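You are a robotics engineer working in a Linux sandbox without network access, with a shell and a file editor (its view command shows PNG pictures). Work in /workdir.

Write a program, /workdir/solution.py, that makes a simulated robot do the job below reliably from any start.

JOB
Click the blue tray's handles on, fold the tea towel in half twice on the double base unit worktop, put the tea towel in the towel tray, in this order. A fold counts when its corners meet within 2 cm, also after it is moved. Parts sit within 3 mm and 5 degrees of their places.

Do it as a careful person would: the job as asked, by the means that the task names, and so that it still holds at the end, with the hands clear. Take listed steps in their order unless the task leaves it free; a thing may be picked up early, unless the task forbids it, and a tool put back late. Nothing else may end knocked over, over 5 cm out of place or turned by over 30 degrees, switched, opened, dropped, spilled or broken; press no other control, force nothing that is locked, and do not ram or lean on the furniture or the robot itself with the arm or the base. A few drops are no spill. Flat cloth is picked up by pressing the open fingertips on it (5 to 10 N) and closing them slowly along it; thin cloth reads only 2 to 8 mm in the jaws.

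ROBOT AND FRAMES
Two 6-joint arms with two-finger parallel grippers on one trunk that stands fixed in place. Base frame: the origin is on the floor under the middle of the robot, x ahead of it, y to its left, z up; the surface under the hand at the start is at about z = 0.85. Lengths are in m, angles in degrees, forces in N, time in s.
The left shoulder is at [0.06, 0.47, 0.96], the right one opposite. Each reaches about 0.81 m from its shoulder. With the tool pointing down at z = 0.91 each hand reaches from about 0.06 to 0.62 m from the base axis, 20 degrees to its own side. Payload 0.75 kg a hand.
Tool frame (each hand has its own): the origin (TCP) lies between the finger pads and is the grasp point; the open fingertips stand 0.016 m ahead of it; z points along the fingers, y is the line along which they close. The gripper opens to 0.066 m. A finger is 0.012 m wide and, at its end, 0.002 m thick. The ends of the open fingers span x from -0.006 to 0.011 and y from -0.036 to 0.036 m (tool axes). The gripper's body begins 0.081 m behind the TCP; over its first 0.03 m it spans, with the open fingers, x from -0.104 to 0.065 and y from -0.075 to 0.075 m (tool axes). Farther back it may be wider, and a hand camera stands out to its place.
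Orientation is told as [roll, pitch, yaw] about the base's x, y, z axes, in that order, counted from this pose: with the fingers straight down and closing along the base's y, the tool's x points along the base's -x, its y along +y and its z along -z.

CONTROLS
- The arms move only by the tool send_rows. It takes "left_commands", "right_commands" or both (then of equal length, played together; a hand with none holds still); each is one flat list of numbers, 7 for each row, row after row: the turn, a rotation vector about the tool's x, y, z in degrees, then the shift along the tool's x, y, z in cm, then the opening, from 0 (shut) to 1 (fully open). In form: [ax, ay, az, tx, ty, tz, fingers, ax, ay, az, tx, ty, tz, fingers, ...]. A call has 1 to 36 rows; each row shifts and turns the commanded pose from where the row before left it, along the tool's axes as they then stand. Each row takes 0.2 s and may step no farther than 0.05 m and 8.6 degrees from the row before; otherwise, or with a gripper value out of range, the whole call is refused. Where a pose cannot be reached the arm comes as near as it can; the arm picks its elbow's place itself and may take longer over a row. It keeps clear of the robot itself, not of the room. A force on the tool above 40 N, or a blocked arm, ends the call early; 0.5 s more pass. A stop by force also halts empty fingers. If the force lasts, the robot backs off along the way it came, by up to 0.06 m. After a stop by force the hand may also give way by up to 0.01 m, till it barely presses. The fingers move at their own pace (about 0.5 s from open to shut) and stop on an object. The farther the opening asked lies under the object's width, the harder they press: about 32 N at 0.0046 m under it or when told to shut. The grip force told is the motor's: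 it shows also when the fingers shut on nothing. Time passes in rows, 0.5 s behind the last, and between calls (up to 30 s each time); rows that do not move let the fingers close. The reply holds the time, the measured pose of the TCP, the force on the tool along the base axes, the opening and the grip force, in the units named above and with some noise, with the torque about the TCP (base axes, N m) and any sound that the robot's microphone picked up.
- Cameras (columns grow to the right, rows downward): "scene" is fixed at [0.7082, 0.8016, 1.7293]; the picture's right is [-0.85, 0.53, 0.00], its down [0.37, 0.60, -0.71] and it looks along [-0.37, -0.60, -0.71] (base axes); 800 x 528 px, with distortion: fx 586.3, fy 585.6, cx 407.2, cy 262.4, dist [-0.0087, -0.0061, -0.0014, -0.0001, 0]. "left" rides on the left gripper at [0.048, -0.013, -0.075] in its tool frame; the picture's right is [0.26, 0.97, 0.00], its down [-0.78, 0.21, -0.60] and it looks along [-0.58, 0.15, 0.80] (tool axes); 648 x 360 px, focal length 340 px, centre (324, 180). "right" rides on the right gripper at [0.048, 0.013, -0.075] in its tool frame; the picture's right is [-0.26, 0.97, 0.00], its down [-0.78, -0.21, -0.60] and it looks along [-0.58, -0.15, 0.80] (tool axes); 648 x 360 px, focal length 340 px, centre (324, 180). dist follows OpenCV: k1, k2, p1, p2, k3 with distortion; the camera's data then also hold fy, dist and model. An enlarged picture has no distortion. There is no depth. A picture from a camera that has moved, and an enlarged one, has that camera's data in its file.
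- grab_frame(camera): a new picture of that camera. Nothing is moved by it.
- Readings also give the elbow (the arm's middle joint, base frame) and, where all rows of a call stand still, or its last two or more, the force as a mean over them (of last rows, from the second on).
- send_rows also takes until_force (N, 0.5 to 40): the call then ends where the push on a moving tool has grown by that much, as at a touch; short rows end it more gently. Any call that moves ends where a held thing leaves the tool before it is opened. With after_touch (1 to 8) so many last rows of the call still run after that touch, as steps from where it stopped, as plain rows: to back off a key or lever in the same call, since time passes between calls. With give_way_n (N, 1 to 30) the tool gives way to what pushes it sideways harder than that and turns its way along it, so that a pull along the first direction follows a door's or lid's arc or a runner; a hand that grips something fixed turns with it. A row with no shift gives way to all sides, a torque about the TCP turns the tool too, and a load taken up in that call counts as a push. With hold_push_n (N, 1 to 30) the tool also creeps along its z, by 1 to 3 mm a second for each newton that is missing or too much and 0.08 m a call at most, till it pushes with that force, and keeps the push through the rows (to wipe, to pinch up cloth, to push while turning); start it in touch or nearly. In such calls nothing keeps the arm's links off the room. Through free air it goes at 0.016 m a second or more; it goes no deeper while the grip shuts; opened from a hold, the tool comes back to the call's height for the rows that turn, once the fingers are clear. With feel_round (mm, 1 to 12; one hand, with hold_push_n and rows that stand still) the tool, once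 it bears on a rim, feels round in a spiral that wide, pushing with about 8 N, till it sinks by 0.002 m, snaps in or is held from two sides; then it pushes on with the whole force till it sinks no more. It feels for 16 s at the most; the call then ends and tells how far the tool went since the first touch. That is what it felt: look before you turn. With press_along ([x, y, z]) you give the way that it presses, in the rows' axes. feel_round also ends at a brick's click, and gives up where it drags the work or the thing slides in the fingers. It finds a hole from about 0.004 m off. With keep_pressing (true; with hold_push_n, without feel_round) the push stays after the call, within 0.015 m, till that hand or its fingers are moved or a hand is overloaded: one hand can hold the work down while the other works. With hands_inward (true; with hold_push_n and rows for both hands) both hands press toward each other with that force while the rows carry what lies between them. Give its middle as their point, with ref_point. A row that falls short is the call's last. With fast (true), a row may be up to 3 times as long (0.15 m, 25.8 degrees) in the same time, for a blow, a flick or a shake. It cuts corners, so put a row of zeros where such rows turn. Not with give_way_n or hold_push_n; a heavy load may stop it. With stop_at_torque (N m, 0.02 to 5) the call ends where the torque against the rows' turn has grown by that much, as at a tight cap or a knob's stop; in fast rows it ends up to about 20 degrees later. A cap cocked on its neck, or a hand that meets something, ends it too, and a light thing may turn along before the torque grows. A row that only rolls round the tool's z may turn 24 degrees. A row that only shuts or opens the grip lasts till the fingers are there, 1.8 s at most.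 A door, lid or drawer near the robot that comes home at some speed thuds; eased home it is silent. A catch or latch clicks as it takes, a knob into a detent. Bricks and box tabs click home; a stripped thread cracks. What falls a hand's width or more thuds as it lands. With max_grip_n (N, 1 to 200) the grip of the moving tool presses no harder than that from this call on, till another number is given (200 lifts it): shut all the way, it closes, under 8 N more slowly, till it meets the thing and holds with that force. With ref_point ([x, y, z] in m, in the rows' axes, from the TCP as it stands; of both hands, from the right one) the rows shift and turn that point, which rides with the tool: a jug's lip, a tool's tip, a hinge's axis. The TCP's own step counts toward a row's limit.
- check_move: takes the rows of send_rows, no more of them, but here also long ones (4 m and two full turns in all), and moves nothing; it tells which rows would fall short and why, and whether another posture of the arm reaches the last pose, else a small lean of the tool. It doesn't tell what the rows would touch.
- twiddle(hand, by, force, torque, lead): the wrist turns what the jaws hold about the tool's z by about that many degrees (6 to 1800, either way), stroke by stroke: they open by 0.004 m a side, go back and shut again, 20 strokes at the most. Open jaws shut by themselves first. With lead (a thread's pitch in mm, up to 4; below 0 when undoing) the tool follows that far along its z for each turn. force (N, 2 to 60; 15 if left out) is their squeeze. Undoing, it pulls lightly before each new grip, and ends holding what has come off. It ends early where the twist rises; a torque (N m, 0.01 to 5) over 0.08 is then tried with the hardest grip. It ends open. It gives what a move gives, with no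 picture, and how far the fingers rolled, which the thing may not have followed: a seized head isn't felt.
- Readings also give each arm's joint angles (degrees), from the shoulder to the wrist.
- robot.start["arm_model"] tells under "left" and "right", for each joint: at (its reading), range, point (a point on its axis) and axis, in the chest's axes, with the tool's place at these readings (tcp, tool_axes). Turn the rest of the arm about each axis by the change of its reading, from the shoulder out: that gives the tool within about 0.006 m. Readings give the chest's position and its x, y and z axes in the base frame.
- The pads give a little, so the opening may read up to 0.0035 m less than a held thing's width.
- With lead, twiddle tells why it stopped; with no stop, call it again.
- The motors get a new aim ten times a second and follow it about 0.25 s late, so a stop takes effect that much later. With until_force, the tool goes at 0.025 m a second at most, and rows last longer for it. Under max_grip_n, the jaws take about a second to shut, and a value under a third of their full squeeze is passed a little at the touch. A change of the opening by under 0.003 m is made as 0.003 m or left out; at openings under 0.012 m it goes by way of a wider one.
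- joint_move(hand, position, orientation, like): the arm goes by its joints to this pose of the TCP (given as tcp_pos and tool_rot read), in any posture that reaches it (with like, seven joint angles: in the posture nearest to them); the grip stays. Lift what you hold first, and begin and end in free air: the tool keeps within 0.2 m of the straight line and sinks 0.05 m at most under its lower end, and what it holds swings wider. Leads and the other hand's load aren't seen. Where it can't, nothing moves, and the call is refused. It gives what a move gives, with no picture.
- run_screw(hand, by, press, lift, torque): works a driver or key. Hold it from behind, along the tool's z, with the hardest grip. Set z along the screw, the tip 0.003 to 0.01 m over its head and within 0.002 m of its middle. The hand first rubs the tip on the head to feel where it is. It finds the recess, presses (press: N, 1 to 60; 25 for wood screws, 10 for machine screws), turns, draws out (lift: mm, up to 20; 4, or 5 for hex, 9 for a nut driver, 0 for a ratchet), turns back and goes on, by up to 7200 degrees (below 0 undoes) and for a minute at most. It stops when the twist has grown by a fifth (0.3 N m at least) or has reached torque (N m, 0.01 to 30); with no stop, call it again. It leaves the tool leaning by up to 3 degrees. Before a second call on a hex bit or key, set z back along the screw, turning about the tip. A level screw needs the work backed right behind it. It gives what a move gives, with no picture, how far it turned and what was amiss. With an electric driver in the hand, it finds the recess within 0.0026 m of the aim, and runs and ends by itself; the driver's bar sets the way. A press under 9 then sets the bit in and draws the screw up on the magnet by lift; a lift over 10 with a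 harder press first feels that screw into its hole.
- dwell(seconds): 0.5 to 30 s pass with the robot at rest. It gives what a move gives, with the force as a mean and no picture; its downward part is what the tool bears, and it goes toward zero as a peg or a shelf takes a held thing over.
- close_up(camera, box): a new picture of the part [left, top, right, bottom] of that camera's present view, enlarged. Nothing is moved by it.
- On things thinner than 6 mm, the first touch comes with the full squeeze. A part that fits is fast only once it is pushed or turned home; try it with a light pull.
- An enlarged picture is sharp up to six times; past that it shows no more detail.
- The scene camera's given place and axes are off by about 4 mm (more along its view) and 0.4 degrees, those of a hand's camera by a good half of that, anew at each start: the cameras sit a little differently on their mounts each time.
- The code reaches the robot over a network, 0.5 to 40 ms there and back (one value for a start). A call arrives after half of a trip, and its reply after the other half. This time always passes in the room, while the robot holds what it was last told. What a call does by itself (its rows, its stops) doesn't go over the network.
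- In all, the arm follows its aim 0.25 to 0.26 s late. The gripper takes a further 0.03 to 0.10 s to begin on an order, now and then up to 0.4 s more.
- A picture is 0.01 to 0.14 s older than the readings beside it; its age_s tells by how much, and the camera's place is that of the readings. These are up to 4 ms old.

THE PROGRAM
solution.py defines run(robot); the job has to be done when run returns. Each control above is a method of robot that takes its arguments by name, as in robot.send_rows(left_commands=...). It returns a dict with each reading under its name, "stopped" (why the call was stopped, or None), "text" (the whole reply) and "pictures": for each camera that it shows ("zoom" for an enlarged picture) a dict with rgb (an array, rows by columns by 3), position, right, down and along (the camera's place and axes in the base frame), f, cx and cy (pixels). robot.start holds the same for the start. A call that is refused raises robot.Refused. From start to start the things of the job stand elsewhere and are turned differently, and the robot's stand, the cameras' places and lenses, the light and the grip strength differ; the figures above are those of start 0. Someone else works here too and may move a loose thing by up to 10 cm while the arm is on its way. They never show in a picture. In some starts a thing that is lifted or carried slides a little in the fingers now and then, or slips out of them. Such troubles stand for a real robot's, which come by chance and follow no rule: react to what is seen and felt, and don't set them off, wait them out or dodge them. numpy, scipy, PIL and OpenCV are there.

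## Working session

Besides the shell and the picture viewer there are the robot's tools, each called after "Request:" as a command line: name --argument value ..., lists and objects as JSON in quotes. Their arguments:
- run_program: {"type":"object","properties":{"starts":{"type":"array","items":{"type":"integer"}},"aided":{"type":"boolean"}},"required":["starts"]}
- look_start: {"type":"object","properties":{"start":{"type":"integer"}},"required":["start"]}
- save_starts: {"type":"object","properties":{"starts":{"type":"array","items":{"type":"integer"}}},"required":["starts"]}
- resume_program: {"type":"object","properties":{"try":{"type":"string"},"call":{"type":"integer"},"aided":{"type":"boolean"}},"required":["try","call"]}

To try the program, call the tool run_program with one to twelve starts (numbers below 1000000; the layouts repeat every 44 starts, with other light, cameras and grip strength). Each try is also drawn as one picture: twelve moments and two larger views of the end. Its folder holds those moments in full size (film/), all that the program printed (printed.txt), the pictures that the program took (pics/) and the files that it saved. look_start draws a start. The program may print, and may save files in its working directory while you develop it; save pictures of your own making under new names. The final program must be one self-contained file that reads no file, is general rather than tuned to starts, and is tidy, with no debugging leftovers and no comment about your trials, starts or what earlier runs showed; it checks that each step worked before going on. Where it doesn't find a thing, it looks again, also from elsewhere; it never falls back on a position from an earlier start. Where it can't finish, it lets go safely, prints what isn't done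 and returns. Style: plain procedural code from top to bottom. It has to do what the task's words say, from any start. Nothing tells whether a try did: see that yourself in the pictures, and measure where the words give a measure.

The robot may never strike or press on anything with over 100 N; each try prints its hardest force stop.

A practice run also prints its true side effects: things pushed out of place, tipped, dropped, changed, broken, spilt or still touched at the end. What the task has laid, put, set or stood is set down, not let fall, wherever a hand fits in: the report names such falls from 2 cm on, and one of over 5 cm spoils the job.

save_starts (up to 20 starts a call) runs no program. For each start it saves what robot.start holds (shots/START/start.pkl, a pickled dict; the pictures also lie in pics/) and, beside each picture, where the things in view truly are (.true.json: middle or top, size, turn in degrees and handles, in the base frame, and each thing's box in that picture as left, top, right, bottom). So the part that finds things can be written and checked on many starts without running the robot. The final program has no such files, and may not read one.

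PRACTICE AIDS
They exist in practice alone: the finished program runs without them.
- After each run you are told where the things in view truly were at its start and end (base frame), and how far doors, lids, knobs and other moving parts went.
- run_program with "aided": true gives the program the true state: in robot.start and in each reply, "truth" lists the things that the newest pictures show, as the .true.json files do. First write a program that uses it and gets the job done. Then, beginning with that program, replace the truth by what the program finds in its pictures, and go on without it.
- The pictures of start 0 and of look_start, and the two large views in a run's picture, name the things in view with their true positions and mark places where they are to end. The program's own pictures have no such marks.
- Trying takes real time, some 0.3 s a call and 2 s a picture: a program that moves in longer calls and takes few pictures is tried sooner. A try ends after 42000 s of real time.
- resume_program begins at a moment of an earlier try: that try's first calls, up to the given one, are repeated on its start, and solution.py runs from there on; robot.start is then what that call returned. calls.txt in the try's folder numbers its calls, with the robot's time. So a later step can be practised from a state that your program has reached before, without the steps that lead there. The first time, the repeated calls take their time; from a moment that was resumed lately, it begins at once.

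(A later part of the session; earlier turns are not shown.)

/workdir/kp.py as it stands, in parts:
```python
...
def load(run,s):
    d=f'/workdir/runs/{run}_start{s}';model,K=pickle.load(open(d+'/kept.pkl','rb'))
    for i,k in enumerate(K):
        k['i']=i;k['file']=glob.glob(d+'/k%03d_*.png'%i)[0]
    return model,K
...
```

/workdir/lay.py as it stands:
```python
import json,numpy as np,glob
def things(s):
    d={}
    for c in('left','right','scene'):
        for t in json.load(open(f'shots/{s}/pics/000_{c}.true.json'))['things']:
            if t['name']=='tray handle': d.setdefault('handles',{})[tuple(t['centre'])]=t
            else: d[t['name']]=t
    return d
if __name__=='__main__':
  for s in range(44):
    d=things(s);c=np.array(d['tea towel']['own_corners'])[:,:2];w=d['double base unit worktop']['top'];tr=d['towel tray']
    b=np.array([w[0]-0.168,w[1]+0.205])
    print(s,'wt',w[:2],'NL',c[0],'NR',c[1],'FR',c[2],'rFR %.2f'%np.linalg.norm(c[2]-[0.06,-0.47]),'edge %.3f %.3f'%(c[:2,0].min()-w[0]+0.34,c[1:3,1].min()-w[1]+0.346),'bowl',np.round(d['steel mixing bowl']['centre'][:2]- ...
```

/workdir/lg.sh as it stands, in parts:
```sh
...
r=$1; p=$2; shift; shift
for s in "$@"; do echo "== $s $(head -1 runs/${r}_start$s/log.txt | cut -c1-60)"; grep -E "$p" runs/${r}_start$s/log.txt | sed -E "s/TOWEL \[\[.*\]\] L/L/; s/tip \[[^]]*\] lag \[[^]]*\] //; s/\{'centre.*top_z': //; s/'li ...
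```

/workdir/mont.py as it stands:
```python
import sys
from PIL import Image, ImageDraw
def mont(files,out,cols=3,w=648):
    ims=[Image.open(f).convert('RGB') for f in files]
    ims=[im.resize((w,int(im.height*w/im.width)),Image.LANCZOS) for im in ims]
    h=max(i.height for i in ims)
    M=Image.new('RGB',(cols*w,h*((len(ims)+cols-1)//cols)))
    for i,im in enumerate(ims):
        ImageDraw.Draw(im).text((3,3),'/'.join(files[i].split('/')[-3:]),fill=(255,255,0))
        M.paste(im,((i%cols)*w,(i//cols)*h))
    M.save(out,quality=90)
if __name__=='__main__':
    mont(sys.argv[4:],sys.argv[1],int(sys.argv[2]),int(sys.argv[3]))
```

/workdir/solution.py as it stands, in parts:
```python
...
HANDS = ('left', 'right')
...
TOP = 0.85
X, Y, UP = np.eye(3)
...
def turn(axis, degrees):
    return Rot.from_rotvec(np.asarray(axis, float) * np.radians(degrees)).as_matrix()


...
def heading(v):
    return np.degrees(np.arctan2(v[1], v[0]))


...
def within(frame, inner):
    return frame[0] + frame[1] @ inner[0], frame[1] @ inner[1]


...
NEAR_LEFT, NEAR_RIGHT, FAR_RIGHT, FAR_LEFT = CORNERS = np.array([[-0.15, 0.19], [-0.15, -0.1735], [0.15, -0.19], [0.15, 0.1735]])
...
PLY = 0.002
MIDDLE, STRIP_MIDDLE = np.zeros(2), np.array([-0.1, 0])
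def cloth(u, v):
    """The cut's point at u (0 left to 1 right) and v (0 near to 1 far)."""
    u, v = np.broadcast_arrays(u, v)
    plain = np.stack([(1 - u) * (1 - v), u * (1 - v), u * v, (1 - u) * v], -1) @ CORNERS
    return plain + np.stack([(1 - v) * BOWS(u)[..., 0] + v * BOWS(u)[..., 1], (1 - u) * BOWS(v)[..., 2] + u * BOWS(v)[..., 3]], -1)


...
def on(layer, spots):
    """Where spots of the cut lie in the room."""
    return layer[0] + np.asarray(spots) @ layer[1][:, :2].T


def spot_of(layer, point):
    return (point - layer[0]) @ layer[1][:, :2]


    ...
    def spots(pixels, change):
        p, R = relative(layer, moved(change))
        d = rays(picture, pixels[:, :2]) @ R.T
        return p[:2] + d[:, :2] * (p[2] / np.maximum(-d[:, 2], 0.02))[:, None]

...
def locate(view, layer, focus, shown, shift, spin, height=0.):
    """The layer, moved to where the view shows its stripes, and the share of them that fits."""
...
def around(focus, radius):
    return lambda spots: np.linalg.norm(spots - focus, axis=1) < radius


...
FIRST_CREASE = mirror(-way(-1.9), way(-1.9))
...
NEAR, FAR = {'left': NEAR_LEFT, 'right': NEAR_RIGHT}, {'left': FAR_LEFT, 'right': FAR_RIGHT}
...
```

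```bash
cd /workdir; for s in 1000 1003 1004 1009 1011; do echo "== $s"; grep -E 'RES1|LOOK (land1|strip)|TAB2|RES2|HELD3|LAID|END|tray moved' runs/030_start$s/log.txt | sed -E "s/^[0-9.]+ //; s/, /,/g; s/w 0.00[0-9]+//" | cut -c1-210; done; python mont.py v/m.png 3 520 runs/030_start1000/k*_tray3_z.png runs/030_start1000/k*_laid_z.png runs/030_start1000/k*_end_z.png runs/029_start1006/k*_end_z.png  runs/029_start1009/k*_end_z.png
```

```text
== 1000
LOOK land1 left 0.8 moved [1,-1,-1] vs truth [3,-2,0] 
LOOK land1 right 0.84 moved [-1,-2,0] vs truth [-1,-1,0] 
RES1 left miss [15,4,0] aimed [12,6] tip-low [-11,-7,9] tab [-3,14,15] hand [-1,1] low moved [-2,-1] [2,0] [0,0]
RES1 right miss [-11,7,2] aimed [-12,7] tip-low [-30,19,9] tab [0,-7,16] hand [-1,1] low moved [1,1] [-1,-1] [0,0]
LOOK strip left 0.99 vs rigid [0,0,0] vs truth [1,-1,3] under [2,-2,3] gap [15,5,3]
LOOK strip right 0.74 vs rigid [1,1,0] vs truth [0,0,0] under [0,0,2] gap [-12,7,2]
TAB2 0.96 plain [-21,-14,0] far end lag [5,5,0] free length 352 true (tool) [[1,1,-11],[8,1,-22]] far vs truth [2,-3] under [1,-4]
RES2 max 20 [[3,-6,-4],[-1,5,3],[0,-8,5],[-1,10,-4]] miss [-2,-4,8] tip-low [-18,15,13] tab [[0,-5,9],[-2,-17,15]] hand [-2,2] low moved [2,1] [2,-1] [-1,0] yaw -7.8
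HELD3 max 23 [[-5,2,3],[3,-3,-1],[-5,6,8],[7,-5,-9]] [[1,5,-34],[6,2,-26],[-3,1,-37],[9,5,-18]]
   tray moved [0,0,0]
LAID max 23 [[-2,3,4],[1,-4,-2],[2,5,9],[0,-5,-12]] [-13,2,27]
END max 23 [[-2,5,7],[2,-6,1],[1,6,5],[-2,-5,-14]] [96,-70,19] pale -0.86
== 1003
LOOK land1 left 0.86 moved [1,-2,0] vs truth [6,-1,1] 
LOOK land1 right 0.89 moved [3,-1,0] vs truth [-1,0,1] 
RES1 left miss [13,7,3] aimed [12,6] tip-low [-4,-8,10] tab [1,14,11] hand [0,1] low moved [-4,-1] [0,0] [0,0]
RES1 right miss [-11,7,2] aimed [-12,7] tip-low [-29,22,10] tab [3,-13,13] hand [0,1] low moved [5,0] [2,0] [0,-1]
LOOK strip left 0.97 vs rigid [-1,-2,0] vs truth [1,-4,0] under [5,-2,3] gap [9,4,2]
LOOK strip right 0.78 vs rigid [1,1,0] vs truth [0,1,1] under [-2,2,3] gap [-9,7,2]
TAB2 0.95 plain [-20,-16,0] far end lag [7,10,0] free length 355 true (tool) [[4,-1,-13],[12,0,-23]] far vs truth [0,-1] under [2,-5]
RES2 max 21 [[4,-4,-4],[-1,3,3],[-1,-10,5],[-3,9,-4]] miss [-1,-6,8] tip-low [-20,16,12] tab [[-1,-11,7],[-2,-22,13]] hand [-1,1] low moved [4,3] [1,-2] [0,-1] yaw -8.2
HELD3 max 25 [[-5,-2,2],[2,-2,0],[-6,6,8],[8,-3,-11]] [[10,3,-27],[11,-1,-21],[2,-1,-31],[14,2,-9]]
   tray moved [1,1,0]
LAID max 25 [[-3,1,4],[1,-3,-1],[2,6,10],[1,-3,-13]] [-13,-4,17]
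END max 16 [[-7,4,-3],[3,-4,3],[1,7,5],[3,-7,-3]] [-89,64,9] pale -0.72
== 1004
LOOK land1 left 0.73 moved [-1,-7,0] vs truth [2,-6,1] 
LOOK land1 right 0.89 moved [4,-1,0] vs truth [2,0,0] 
RES1 left miss [11,4,3] aimed [12,6] tip-low [-6,-13,9] tab [3,14,15] hand [-1,-1] low moved [-4,0] [-1,-1] [0,0]
RES1 right miss [-14,9,2] aimed [-12,7] tip-low [-37,21,10] tab [-2,-7,17] hand [1,1] low moved [5,0] [7,-1] [0,0]
LOOK strip left 0.96 vs rigid [1,-2,0] vs truth [-1,0,0] under [1,-4,3] gap [8,9,2]
LOOK strip right 0.89 vs rigid [2,1,0] vs truth [0,-1,0] under [-4,1,2] gap [-8,7,2]
TAB2 0.89 plain [-18,-16,0] far end lag [4,1,0] free length 352 true (tool) [[-2,1,-9],[7,2,-22]] far vs truth [2,-1] under [-1,-3]
RES2 max 17 [[5,-5,-3],[-2,7,2],[-1,-8,5],[-1,6,-4]] miss [-3,-1,7] tip-low [-20,17,13] tab [[-1,-6,6],[-1,-20,13]] hand [-1,0] low moved [1,1] [4,-1] [-1,0] yaw -5.2
HELD3 max 19 [[-5,1,3],[4,-5,-3],[-4,6,8],[4,-3,-7]] [[1,1,-28],[7,-1,-18],[-6,-3,-30],[5,2,-15]]
   tray moved [1,0,0]
LAID max 18 [[-2,2,5],[-1,-5,-5],[4,5,8],[0,-2,-8]] [-13,1,19]
END max 17 [[-6,5,-3],[4,-9,2],[1,7,6],[2,-3,-4]] [63,94,9] pale -0.82
== 1009
LOOK land1 left 0.7 moved [0,-8,0] vs truth [1,-8,1] 
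LOOK land1 right 0.93 moved [2,0,0] vs truth [0,1,0] 
RES1 left miss [15,0,1] aimed [12,6] tip-low [-10,-15,11] tab [1,12,16] hand [1,0] low moved [-3,0] [2,-1] [0,0]
RES1 right miss [-10,9,3] aimed [-12,7] tip-low [-26,22,10] tab [-2,-9,11] hand [0,2] low moved [3,0] [2,0] [0,-1]
LOOK strip left 0.99 vs rigid [2,-3,0] vs truth [0,2,2] under [0,-6,3] gap [16,9,2]
LOOK strip right 0.91 vs rigid [3,1,0] vs truth [-1,-2,-1] under [-1,2,2] gap [-9,5,2]
TAB2 0.94 plain [-17,-16,0] far end lag [4,-1,0] free length 352 true (tool) [[2,0,-9],[10,1,-19]] far vs truth [1,-2] under [-6,-3]
RES2 max 19 [[6,-8,-5],[-5,6,2],[-3,-7,7],[1,8,-5]] miss [-7,0,10] tip-low [-25,18,13] tab [[0,-8,5],[-1,-19,10]] hand [-1,2] low moved [3,1] [5,-1] [0,1] yaw -5.8
HELD3 max 17 [[-7,1,5],[5,-2,-4],[-1,6,6],[3,-5,-6]] [[3,1,-33],[7,-1,-18],[-3,-3,-28],[11,2,-19]]
   tray moved [0,0,0]
LAID max 18 [[-2,5,6],[1,-5,-6],[5,4,6],[-3,-4,-8]] [-12,1,20]
END max 20 [[-7,7,-4],[5,-8,3],[3,5,6],[-2,-5,-4]] [64,93,9] pale -0.82
== 1011
LOOK land1 left 0.37 moved [-4,-1,0] vs truth [-3,-1,1] 
LOOK land1 right 0.84 moved [4,0,0] vs truth [2,1,0] 
RES1 left miss [14,5,1] aimed [12,6] tip-low [-11,-8,9] tab [0,14,16] hand [-1,-1] low moved [-3,0] [0,0] [0,0]
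RES1 right miss [-9,8,1] aimed [-12,7] tip-low [-28,18,5] tab [-1,-9,14] hand [-3,-2] low moved [2,1] [0,-1] [0,0]
LOOK strip left 0.98 vs rigid [0,1,0] vs truth [1,1,2] under [2,0,3] gap [14,6,2]
LOOK strip right 0.92 vs rigid [0,-1,0] vs truth [-1,-2,1] under [2,1,2] gap [-12,4,2]
TAB2 0.96 plain [-17,-17,0] far end lag [4,0,0] free length 354 true (tool) [[0,-1,-10],[6,0,-19]] far vs truth [2,-3] under [1,-4]
RES2 max 18 [[6,-8,-3],[-4,6,2],[-2,-5,5],[0,7,-4]] miss [-6,1,7] tip-low [-21,18,13] tab [[-1,-7,6],[-2,-17,12]] hand [-1,2] low moved [2,0] [6,0] [2,0] yaw -7.0
HELD3 max 15 [[-7,1,4],[5,-2,-3],[-1,5,6],[4,-4,-6]] [[-1,2,-36],[3,-2,-23],[-5,-4,-32],[5,1,-21]]
   tray moved [0,0,0]
LAID max 16 [[-3,4,7],[1,-4,-5],[2,2,5],[-1,-3,-7]] [-14,3,24]
END max 21 [[-8,9,-3],[5,-7,3],[3,3,5],[-1,-3,-3]] [69,95,8] pale -0.83
```

View /workdir/v/m.png

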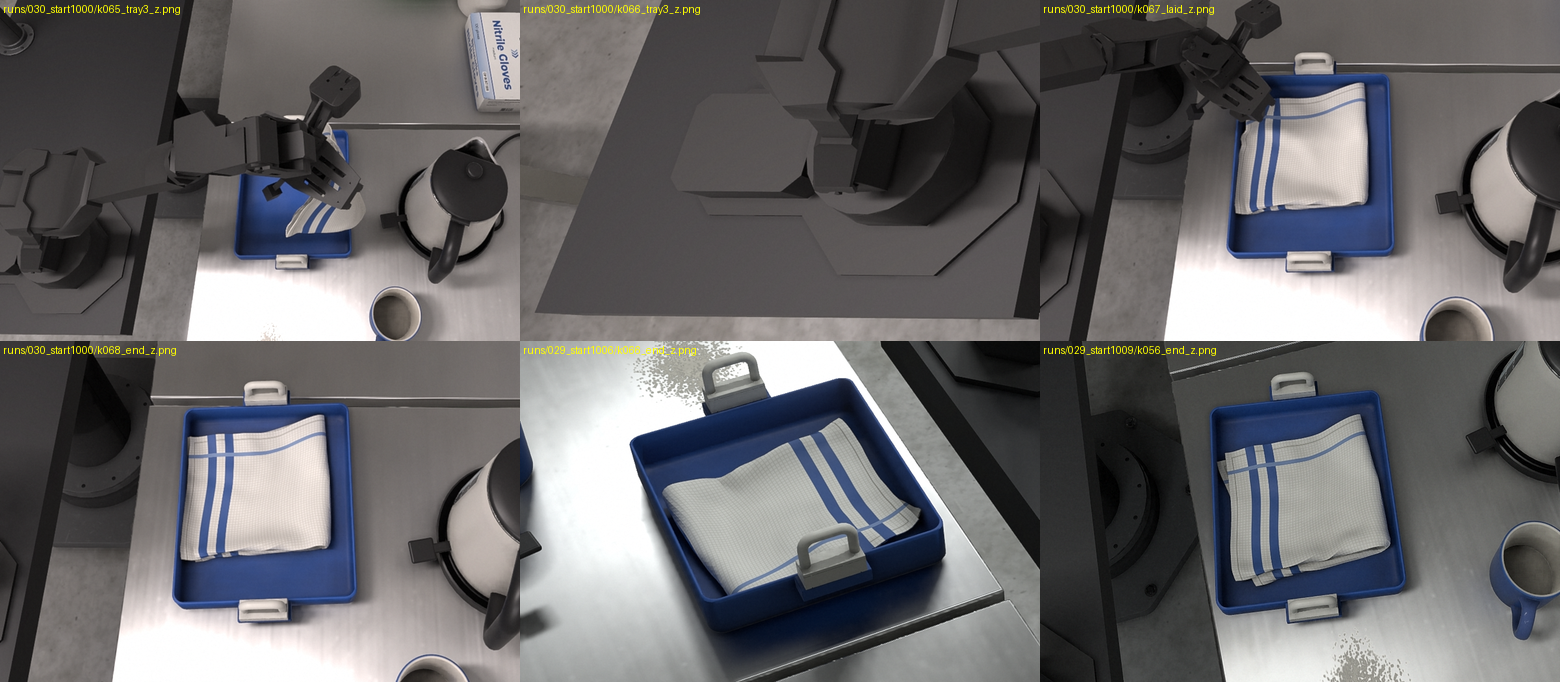

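```bash
cd /workdir; python mont.py v/m.png 3 520 $(for s in 611 97 656; do ls runs/028_start$s/k*_take2_r.png | tail -1; done) $(for s in 611 97 656; do ls runs/028_start$s/k*_turned_z.png | tail -1; done); cat t_rep.py | head -40
```

```text
import pickle,numpy as np,cv2,solution as S,glob,sys
S.log=lambda *a:None;S.dev_outline=lambda *a:None;S.dev_draw=lambda *a:None
from multiprocessing import Pool
def view(d,K,i):
    p=dict(K[i]['pic'],rgb=cv2.imread(glob.glob(f'{d}/k{i:03d}_*.png')[0])[...,::-1].copy());return p,K[i]['camera']
def one(d):
    m,K=pickle.load(open(d+'/kept.pkl','rb'));out=[];rng=np.random.default_rng(0)
    C=lambda k:np.array([t for t in k['truth'] if t['name']=='tea towel'][0]['own_corners'])
    c0=C(K[0]);t=S.true_layer(c0);sh=[]
    for i,k in enumerate(K):
        if k['cam']=='zoom' and k['tag'] in('start','flat') and np.abs(C(k)-c0).max()<0.002:
            v=view(d,K,i)
            for j in range(3):
                g=t[0]+np.r_[rng.normal(0,0.008,2)+K[-1]['offset'][:2],0],S.turn(S.UP,rng.normal(0,2))@t[1]
                l,s=S.locate(v,g,S.MIDDLE,S.everywhere,0.01,5);out.append(np.r_[(l[0]-t[0])[:2]*1000,S.heading(l[1][:,0])-S.heading(t[1][:,0])]);sh.append(s)
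    out=np.array(out);blue,light=S.colours(v[0])
    th=S.project(v[0],S.on(l,S.cloth(np.linspace(.2,.8,50),0.093)),v[1]).astype(int);wd=S.project(v[0],S.on(l,S.cloth(0.087,np.linspace(.2,.8,50))),v[1]).astype(int);bg=S.project(v[0],S.on(l,S.cloth(np.linspace(.2,.8,200),0.3)),v[1]).astype(int)
    D=cv2.dilate(blue,np.ones((7,7)))
    return '%s n %d mean %s range %s share %.2f thin %.2f wide %.2f bg %.3f +- %.3f'%(d[5:],len(out),out.mean(0).round(1),np.ptp(out,axis=0).round(1),min(sh),np.median(D[th[:,1],th[:,0]]),np.median(D[wd[:,1],wd[:,0]]),blue[bg[:,1],bg[:,0]].mean(),blue[bg[:,1],bg[:,0]].std())
if __name__=='__main__':
    for l in Pool(8).map(one,sorted(sum([glob.glob('runs/%s_*'%a) for a in sys.argv[1:]],[]))): print(l)
```

View /workdir/v/m.png

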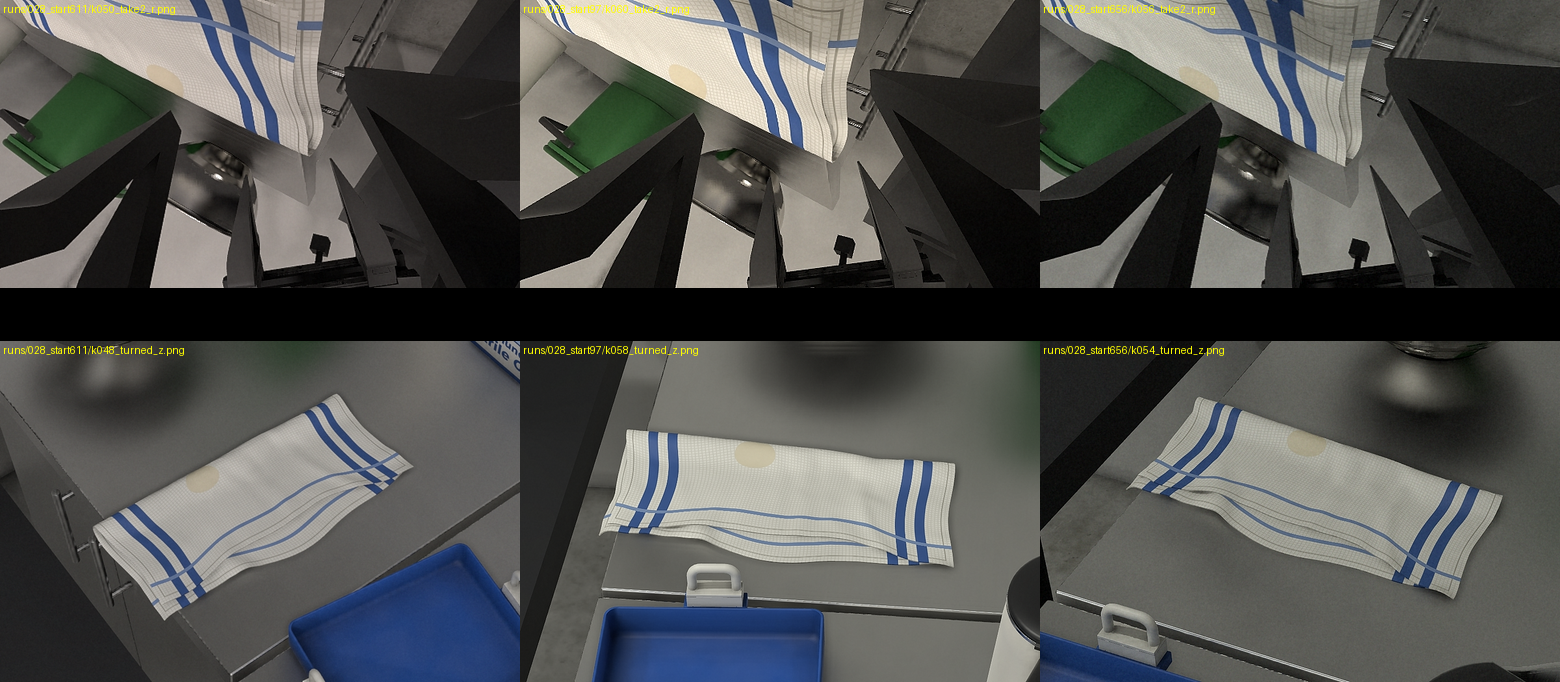

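```bash
cd /workdir; cat > t_under.py <<'E'
import pickle,numpy as np,cv2,solution as S,glob,sys
from solution import *
S.log=lambda *a:None;S.dev_outline=lambda *a:None;S.dev_draw=lambda *a:None
from multiprocessing import Pool
def view(d,K,i):
    p=dict(K[i]['pic'],rgb=cv2.imread(glob.glob(f'{d}/k{i:03d}_*.png')[0])[...,::-1].copy());return p,K[i]['camera']
C=lambda k:np.array([t for t in k['truth'] if t['name']=='tea towel'][0]['own_corners'])
EDGE=cloth(np.linspace(1,0,40),0)
def exposed(top,low,margin):
    def shown(spots):
        at=spot_of(top,on(low,spots)); return (at[:,0]<np.interp(at[:,1],EDGE[:,1],EDGE[:,0])-margin)&(spots[:,0]>0.09)
    return shown
def top_from(c):
    a=heading(c[0]-c[1])-90; R=turn(UP,a)@np.diag([-1.,1,1]); p=np.r_[(c[0]+c[1])[:2]/2,TOP+2*PLY]-R[:,:2]@(NEAR_LEFT+NEAR_RIGHT)/2
    return p,R
def one(d):
    m,K=pickle.load(open(d+'/kept.pkl','rb'));out=[]
    for tag in ('strip','turned'):
        idx=[i for i,k in enumerate(K) if k['tag']==tag and k['cam']=='zoom']
        if not idx: return d,None
        i=idx[0] if tag=='strip' else idx[-1]; v=view(d,K,i); c=C(K[i])+K[-1]['offset']
        top,s0=locate(v,top_from(c),STRIP_MIDDLE,near_half,0.01,5)
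        ends={'left':locate(v,top,NEAR_LEFT,left_end,0.005,3)[0],'right':locate(v,top,np.array([-0.075,-0.17]),right_end,0.005,3)[0]}
        low=within(top,FIRST_CREASE); low=(low[0]-PLY*UP,low[1])
        sh=exposed(top,low,MARGIN)
        low1,s1=locate(v,low,np.array([0.13,0]),sh,0.004,0.8)
        sh=exposed(top,low1,MARGIN)
        low1,s1=locate(v,low1,np.array([0.13,0]),sh,0.002,0.5)
        A=low[1][:,:2]
        row=[s0,s1]
        for j,h in enumerate(HANDS):
            loc,s2=locate(v,low1,FAR[h],lambda at:exposed(ends[h],low1,MARGIN)(at)&around(FAR[h],0.13)(at),0.002,0.7)
            tr=(c[3-j]-c[j])@A
            row+=list(1000*(tr))+list(1000*((on(low,FAR[h])-on(top,NEAR[h]))@A-tr))+list(1000*((on(ends[h],NEAR[h])-c[j])@A))+list(1000*((on(low1,FAR[h])-c[3-j])@A))+list(1000*((on(loc,FAR[h])-c[3-j])@A))+[s2]
        out.append(row)
    return d,np.array(out)
MARGIN=float(sys.argv[1])
if __name__=='__main__':
    np.set_printoptions(precision=1,suppress=True,linewidth=220)
    R=[r for r in Pool(8).map(one,sorted(sum([glob.glob('runs/%s_*'%a) for a in sys.argv[2:]],[]))) if r[1] is not None]
    M=np.array([r[1] for r in R]);print('cols: s0 s1 | true pair, planned err, top err, rigid low err, local low err, s2 | same right')
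    for t in (0,1):
        print('mean',M[:,t].mean(0));print('sd  ',M[:,t].std(0))
    for (d,m) in R: print(d[5:].ljust(14),m[1].round(1))
E
python t_under.py 0.003 028 030
```

```text
cols: s0 s1 | true pair, planned err, top err, rigid low err, local low err, s2 | same right
mean [ 0.8  1.  -9.8 -5.4 -2.4 -0.7  1.1 -0.4  0.5 -0.6  0.   0.6  0.8 13.4 -9.  -1.6  2.1 -0.7 -0.9  0.9  0.7  0.3  0.4  0.9]
sd   [0.  0.  3.1 2.6 3.1 2.6 1.2 1.5 1.  1.1 0.9 1.1 0.4 3.1 1.3 3.1 1.3 1.  1.2 1.1 1.  1.1 1.4 0.1]
mean [  0.8   1.  -10.2  -6.3  -2.1   0.1   2.4   0.6   2.7   0.4   2.3   1.4   0.8  13.6  -5.4  -1.8  -1.5   1.2   0.8   2.3  -2.1   1.6  -2.4   1. ]
sd   [0.  0.  3.4 2.2 3.4 2.2 1.1 0.8 1.2 1.4 1.3 1.6 0.4 3.2 1.4 3.2 1.4 1.5 1.3 1.8 1.1 1.7 1.2 0. ]
028_start192   [ 0.8  1.  -6.5 -7.5 -5.8  1.3  2.8  0.1  2.1 -0.2  2.   1.3  1.  15.5 -6.9 -3.7 -0.   0.9  0.9  1.8 -1.8  1.9 -2.6  1. ]
028_start3     [ 0.8  1.  -9.6 -4.8 -2.6 -1.4  4.2 -1.4  3.2 -1.4  2.7 -0.4  1.  16.4 -4.7 -4.6 -2.2 -1.4  1.1 -0.3 -2.3 -0.4 -2.4  1. ]
028_start335   [ 0.8  1.  -7.9 -9.  -4.3  2.9  1.1  1.2  1.4  2.2  0.6  3.2  1.  10.  -6.9  1.8 -0.   0.8  0.6  3.8 -0.2  2.2 -0.2  1. ]
028_start49    [ 0.8  1.  -9.6 -5.7 -2.6 -0.5  0.8  1.8  1.3  0.1  0.4  1.9  1.  15.4 -4.9 -3.6 -2.   1.   0.9  0.5 -2.6 -0.3 -2.9  1. ]
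028_start526   [ 0.8  1.  -6.6 -4.6 -5.7 -1.5  3.2  0.4  3.3 -0.6  2.6  1.8  1.  20.7 -6.1 -8.8 -0.8  1.9  0.9  2.1 -2.   1.7 -2.3  1. ]
028_start600   [  0.8   1.  -11.7  -6.5  -0.5   0.3   4.1   1.1   5.4  -2.1   5.5  -2.    0.9  14.2  -5.4  -2.4  -1.5   4.8   0.4   5.4  -3.3   5.5  -3.6   1. ]
028_start611   [ 0.8  1.  -4.8 -8.1 -7.4  2.   3.   0.2  2.6  0.4  2.3  2.3  1.  16.1 -6.7 -4.3 -0.2 -0.6 -1.2  0.6 -2.1 -0.5 -2.5  1. ]
028_start622   [  0.8   1.  -12.5  -6.9   0.3   0.8   1.9  -0.8   0.9   1.8   0.    3.7   1.   12.4  -5.1  -0.6  -1.8  -1.    3.4   0.1  -0.1   0.1  -0.1   1. ]
028_start633   [ 0.7  1.  -5.8 -6.2 -6.5  0.1  2.6  0.   1.4 -0.5  1.1  2.1  1.  17.2 -5.3 -5.4 -1.6  1.4 -0.4  2.4 -3.7  1.6 -4.3  1. ]
028_start645   [ 0.8  1.  -9.4 -8.7 -2.8  2.5  2.4  0.8  3.   1.6  3.   1.6  0.9 11.5 -7.2  0.3  0.3  1.6  1.4  3.4 -1.   3.2 -1.2  1. ]
028_start656   [  0.8   1.  -10.6  -5.9  -1.7  -0.3   2.7   0.5   3.8   1.6   2.8   2.5   1.   16.4  -4.7  -4.6  -2.3   2.7   2.    1.9  -1.9   1.   -1.9   1. ]
028_start97    [  0.8   1.   -6.6 -11.3  -5.7   5.1   2.6   0.5   1.1   3.    1.3   3.    1.    9.3  -7.6   2.5   0.7   0.9  -1.3   5.4  -1.    1.4  -4.2   1. ]
030_start1000  [  0.8   1.  -14.8  -3.8   2.6  -2.4   3.2   1.4   3.6   0.9   3.6   0.9   0.   11.2  -3.4   0.6  -3.5   1.5   2.2   3.   -1.4   2.3  -1.    1. ]
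030_start1003  [  0.8   1.  -13.7  -5.8   1.4  -0.3   0.6   0.8   2.5   0.6   2.5   0.6   0.   11.2  -2.3   0.7  -4.6   0.4   2.3  -0.4  -3.4  -1.4  -3.    1. ]
030_start1004  [  0.8   1.  -11.9  -5.2  -0.4  -0.9   0.3   1.4   3.1   1.2   2.3   3.1   1.   14.1  -3.7  -2.3  -3.2   3.5   0.6   4.6  -3.3   4.   -3.2   1. ]
030_start1009  [  0.8   1.  -16.   -1.4   3.7  -4.7   2.    1.4   4.2  -1.    3.4  -1.    0.9  10.1  -4.7   1.7  -2.2   0.8   0.1   3.   -3.4   2.8  -3.3   1. ]
030_start1011  [  0.8   1.  -14.8  -5.5   2.6  -0.7   3.1   1.5   3.7  -1.2   3.7  -1.2   0.    9.2  -6.7   2.6  -0.2   1.6  -1.1   2.5  -1.6   2.2  -1.7   1. ]
```

```bash
cd /workdir; cat dry.py; python - <<'E'
import pickle
s=pickle.load(open('/workdir/shots/0/start.pkl','rb'))
print(s['arm_model']['right']['range'])
E
```

```text
"""Kinematic dry run: no physics, checks reach, row limits and clearances."""
import pickle,sys,os,json,numpy as np,importlib,traceback
from scipy.spatial.transform import Rotation as Rot
from scipy.spatial import cKDTree
import lay
class Refused(Exception): pass
def inverse(S,h,p,R,q):
    q,read,J=S.follow(h,np.array(q,float),(p,R));lim=np.array(S.state['arm_model'][h]['range'])
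    if np.linalg.norm(read[0]-p)>1e-3 or (q<lim[:,0]-1e-6).any() or (q>lim[:,1]+1e-6).any(): return None
    return q
def grid(*r,s=0.012): return np.stack(np.meshgrid(*[np.linspace(a,b,max(2,int((b-a)/s)+1)) for a,b in r]),-1).reshape(-1,3)
BODY=np.vstack([grid((-.025,.025),(-.075,.075),(-.115,-.081)),grid((.02,.065),(-.03,.03),(-.11,-.065)),grid((-.112,-.03),(-.04,.04),(-.135,-.08)),grid((-.035,.035),(-.035,.035),(-.24,-.11))])
def cloud(p,R,g):
    f=[[x*(1 if z>-.02 else 2),s*(g*.033+(0.003 if z>-0.01 else 0.015)),z] for s in(1,-1) for x in(-.006,.011) for z in np.linspace(-.08,.0155,9)]
    return np.vstack([BODY,f])@R.T+p
class Dry:
    Refused=Refused
    def __init__(s,start,S):
        os.chdir('/workdir');s.S=S;s.start=pickle.load(open(f'/workdir/shots/{start%44}/start.pkl','rb'));s.T=lay.things(start%44)
        s.start['truth']=list(v for k,v in s.T.items() if k!='handles')+list(s.T.get('handles',{}).values())
        s.r={k:v for k,v in s.start.items() if k not in('pictures',)};s.r['stopped']=None;s.r['text']='';s.n=0;s.g={'left':1,'right':1};s.worst={};s.true={}
        w=np.array(s.T['double base unit worktop']['top']);s.w=w
        s.bowl=w[:2]+[-0.168,0.205];s.caddy=w[:2]+[0.132,0.195];s.roll=w[:2]+[0.252,-0.035];s.kettle=w[:2]+[0.112,-0.535]
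        t=s.T['towel tray'];s.tray=np.array(t['centre']),S.turn(S.UP,t['yaw'])
    def note(s,kind,d,lim):
        if d<lim:
            k=(kind,s.where)
            s.worst[k]=min(s.worst.get(k,9),d)
    def send_rows(s,**k):
        S=s.S;s.n+=1;s.r['text']='heard: snap' if s.n%7==0 else ''
        s.where='#%d '%s.n+'/'.join('%s:%d'%(f.name,f.lineno) for f in traceback.extract_stack() if f.filename.endswith('solution.py') and f.name not in('send','play','move','run','jaws','work')) or 'run'
        cur={h:[np.array(s.r[h+'_tcp_pos']),Rot.from_euler('xyz',s.r[h+'_tool_rot'],degrees=True).as_matrix()@S.DOWN,np.array(s.r[h+'_joint angles'])] for h in S.HANDS}
        rows={h:np.reshape(k[h+'_commands'],(-1,7)) for h in S.HANDS if h+'_commands' in k};n=len(list(rows.values())[0]);assert n<=36
        for i in range(n):
            for h in rows:
                row=rows[h][i];p,R,q=cur[h]
                if np.linalg.norm(row[:3])>8.6 or np.linalg.norm(row[3:6])>5 or not 0<=row[6]<=1: print('ROW LIMIT',s.where,h,row)
                p=p+R@row[3:6]/100
                if 'feel_edge' in s.where and p[2]<0.86 and p[0]>s.w[0]-0.35-0.011: s.lag=p[0]-(s.w[0]-0.35-0.011)
                else: s.lag=0
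                R=R@Rot.from_rotvec(row[:3],degrees=True).as_matrix();s.g[h]=row[6]
                q2=inverse(S,h,p,R,q)
                if q2 is None or q2[3]>168: s.note('UNREACHABLE '+h,-1,0)
                else: s.note('singular '+h,(abs(q2[5])-8)/1000,0.011);q=q2
                cur[h]=[p,R,q]
                if os.environ.get('Q') and os.environ['Q'] in s.where and h==os.environ.get('QH','left') and i%2==0: print(s.where,i,np.round(p,3),np.round(q[[0,1,3,4,5,6]]).astype(int))
            C={h:cloud(*cur[h][:2],s.g[h]) for h in S.HANDS}
            s.note('hands',cKDTree(C['left']).query(C['right'])[0].min(),0.02)
            for h in rows:
                c=C[h]
                for name,ctr,r,top in(('bowl',s.bowl,0.125,0.974),('caddy',s.caddy,0.12,1.045),('roll',s.roll,0.06,1.08),('kettle',s.kettle,0.072,1.07)):
                    rr=r if name!='bowl' else 0.125*np.sqrt(np.clip(0.25+0.75*(c[:,2]-0.85)/0.124,0.01,1))
                    s.note(name+' '+h,np.maximum(np.linalg.norm(c[:,:2]-ctr,axis=1)-rr,c[:,2]-top).min(),0.02)
                if 'handle' not in s.where or 'park' in s.where:
                    if 'lay_in' in s.where: c=c[:len(BODY)]
                    l=(c-s.tray[0])@s.tray[1];s.note('tray '+h,np.minimum(np.max([np.abs(l[:,0])-.118,np.abs(l[:,1])-.105,c[:,2]-.89],0),np.max([np.abs(l[:,0])-.138,np.abs(l[:,1])-.03,c[:,2]-.937],0)).min(),0.02)
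                b=c[:len(BODY)];s.note('top '+h,np.maximum(b[:,2]-0.85,s.w[0]-0.35-b[:,0]).min(),0.015)
        if str(s.n) in os.environ.get('DRAW','').split(','):
            import cv2
            im=np.full((600,900,3),255,np.uint8);px=lambda p:(int(450-p[1]*1000),int(750-p[0]*1000))
            cv2.circle(im,px(s.bowl),125,(0,0,0));cv2.line(im,px([s.w[0]-.35,1]),px([s.w[0]-.35,-1]),(0,0,0))
            for a,b in((.118,.105),(.138,.03)): cv2.polylines(im,[np.array([px(s.tray[0]+s.tray[1]@[i*a,j*b,0]) for i,j in((1,1),(1,-1),(-1,-1),(-1,1))])],True,(255,0,0))
            for h in S.HANDS:
                for p in sorted(C[h],key=lambda p:-p[2]):
                    t=np.clip((p[2]-.85)/.2,0,1);cv2.circle(im,px(p),2,(int(200*t),int(200*t),255) if h=='left' else (int(200*t),160,int(200*t)),-1)
            cv2.putText(im,s.where,(5,20),0,.6,(0,0,0));cv2.imwrite('/workdir/v/dry%d.png'%s.n,im)
        for h in rows:
            p,R,q=cur[h];s.r[h+'_tcp_pos']=list(p);s.r[h+'_tool_rot']=list(Rot.from_matrix(R@S.DOWN).as_euler('xyz',degrees=True));s.r[h+'_joint angles']=list(q);s.r[h+'_grip_width']=max(0.019 if 'handle' in s.where or 'click' in s.where else 0.002,s.g[h]*0.066);s.true[h]=list(p)
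        s.r['time']+=0.5+0.2*n
        if s.lag:
            p,R,q=cur['right'];p=p-[s.lag,0,0];return dict(s.r,right_tcp_pos=list(p))
        return dict(s.r)
    def grab_frame(s,**k): return dict(s.r,pictures=s.start['pictures'])
    def close_up(s,**k): return dict(s.r,pictures={'zoom':s.start['pictures']['scene']})
def stub(S,rb):
    tt=rb.T['towel tray'];tray=np.r_[tt['centre'][:2],0.85],S.turn(S.UP,tt['yaw']);H=list(rb.T['handles'].values())
    first=[S.true_layer(np.array(rb.T['tea towel']['own_corners']))]
    S.find_layer=lambda r,layer,*a:(first.pop() if first else layer,1);S.find_tray=S.tray_in=lambda r,*a:(tray,1);S.still_there=lambda *a:True
    S.blue_or_grey=lambda v,m,r:-np.ones((2*round(r/S.CELL)+1,)*2)
    def lh(v,t):
        if H: h=H.pop();return np.r_[h['centre'][:2],0.854],S.turn(S.UP,h['yaw'])
    S.loose_handle=lh;S.fit_outline=lambda v,sh,f,*a:(f,1.)
    S.keep=lambda *a:None;S.locate=lambda view,layer,*a:(layer,1.);S.match_stripes=lambda p,c,*a:(c,1.);S.finger_mount=lambda h,p:S.mount[h];S.FRICTION=S.FRICTION*0;S.STIFF=S.STIFF*1e3
if __name__=='__main__':
    for st in map(int,sys.argv[1:]):
        os.chdir('/workdir');import solution;importlib.reload(solution);rb=Dry(st,solution);stub(solution,rb)
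        if hasattr(solution,'dry_stub'): solution.dry_stub(rb)
        os.makedirs(f'/tmp/d_start{st}',exist_ok=True);os.chdir(f'/tmp/d_start{st}');solution.run(rb);print('--',st,'calls',rb.n,'t %.0f'%rb.r['time'])
        W={}
        import re
        for (kind,where),d in rb.worst.items():
            k=kind,re.sub(r':\d+','',where.split(' ',1)[1]);W[k]=min(W.get(k,(9,'')),(d,where.split()[0]))
        print('   ','; '.join('%s %.0f %s %s'%(k[0],d*1000,n,k[1]) for k,(d,n) in W.items() if d<float(os.environ.get('LIM',0.012))))
[[-175.0, 175.0], [-104.0, 70.0], [0.0, 0.0], [2.0, 178.0], [-175.0, 175.0], [-105.0, 126.0], [-175.0, 175.0]]
```

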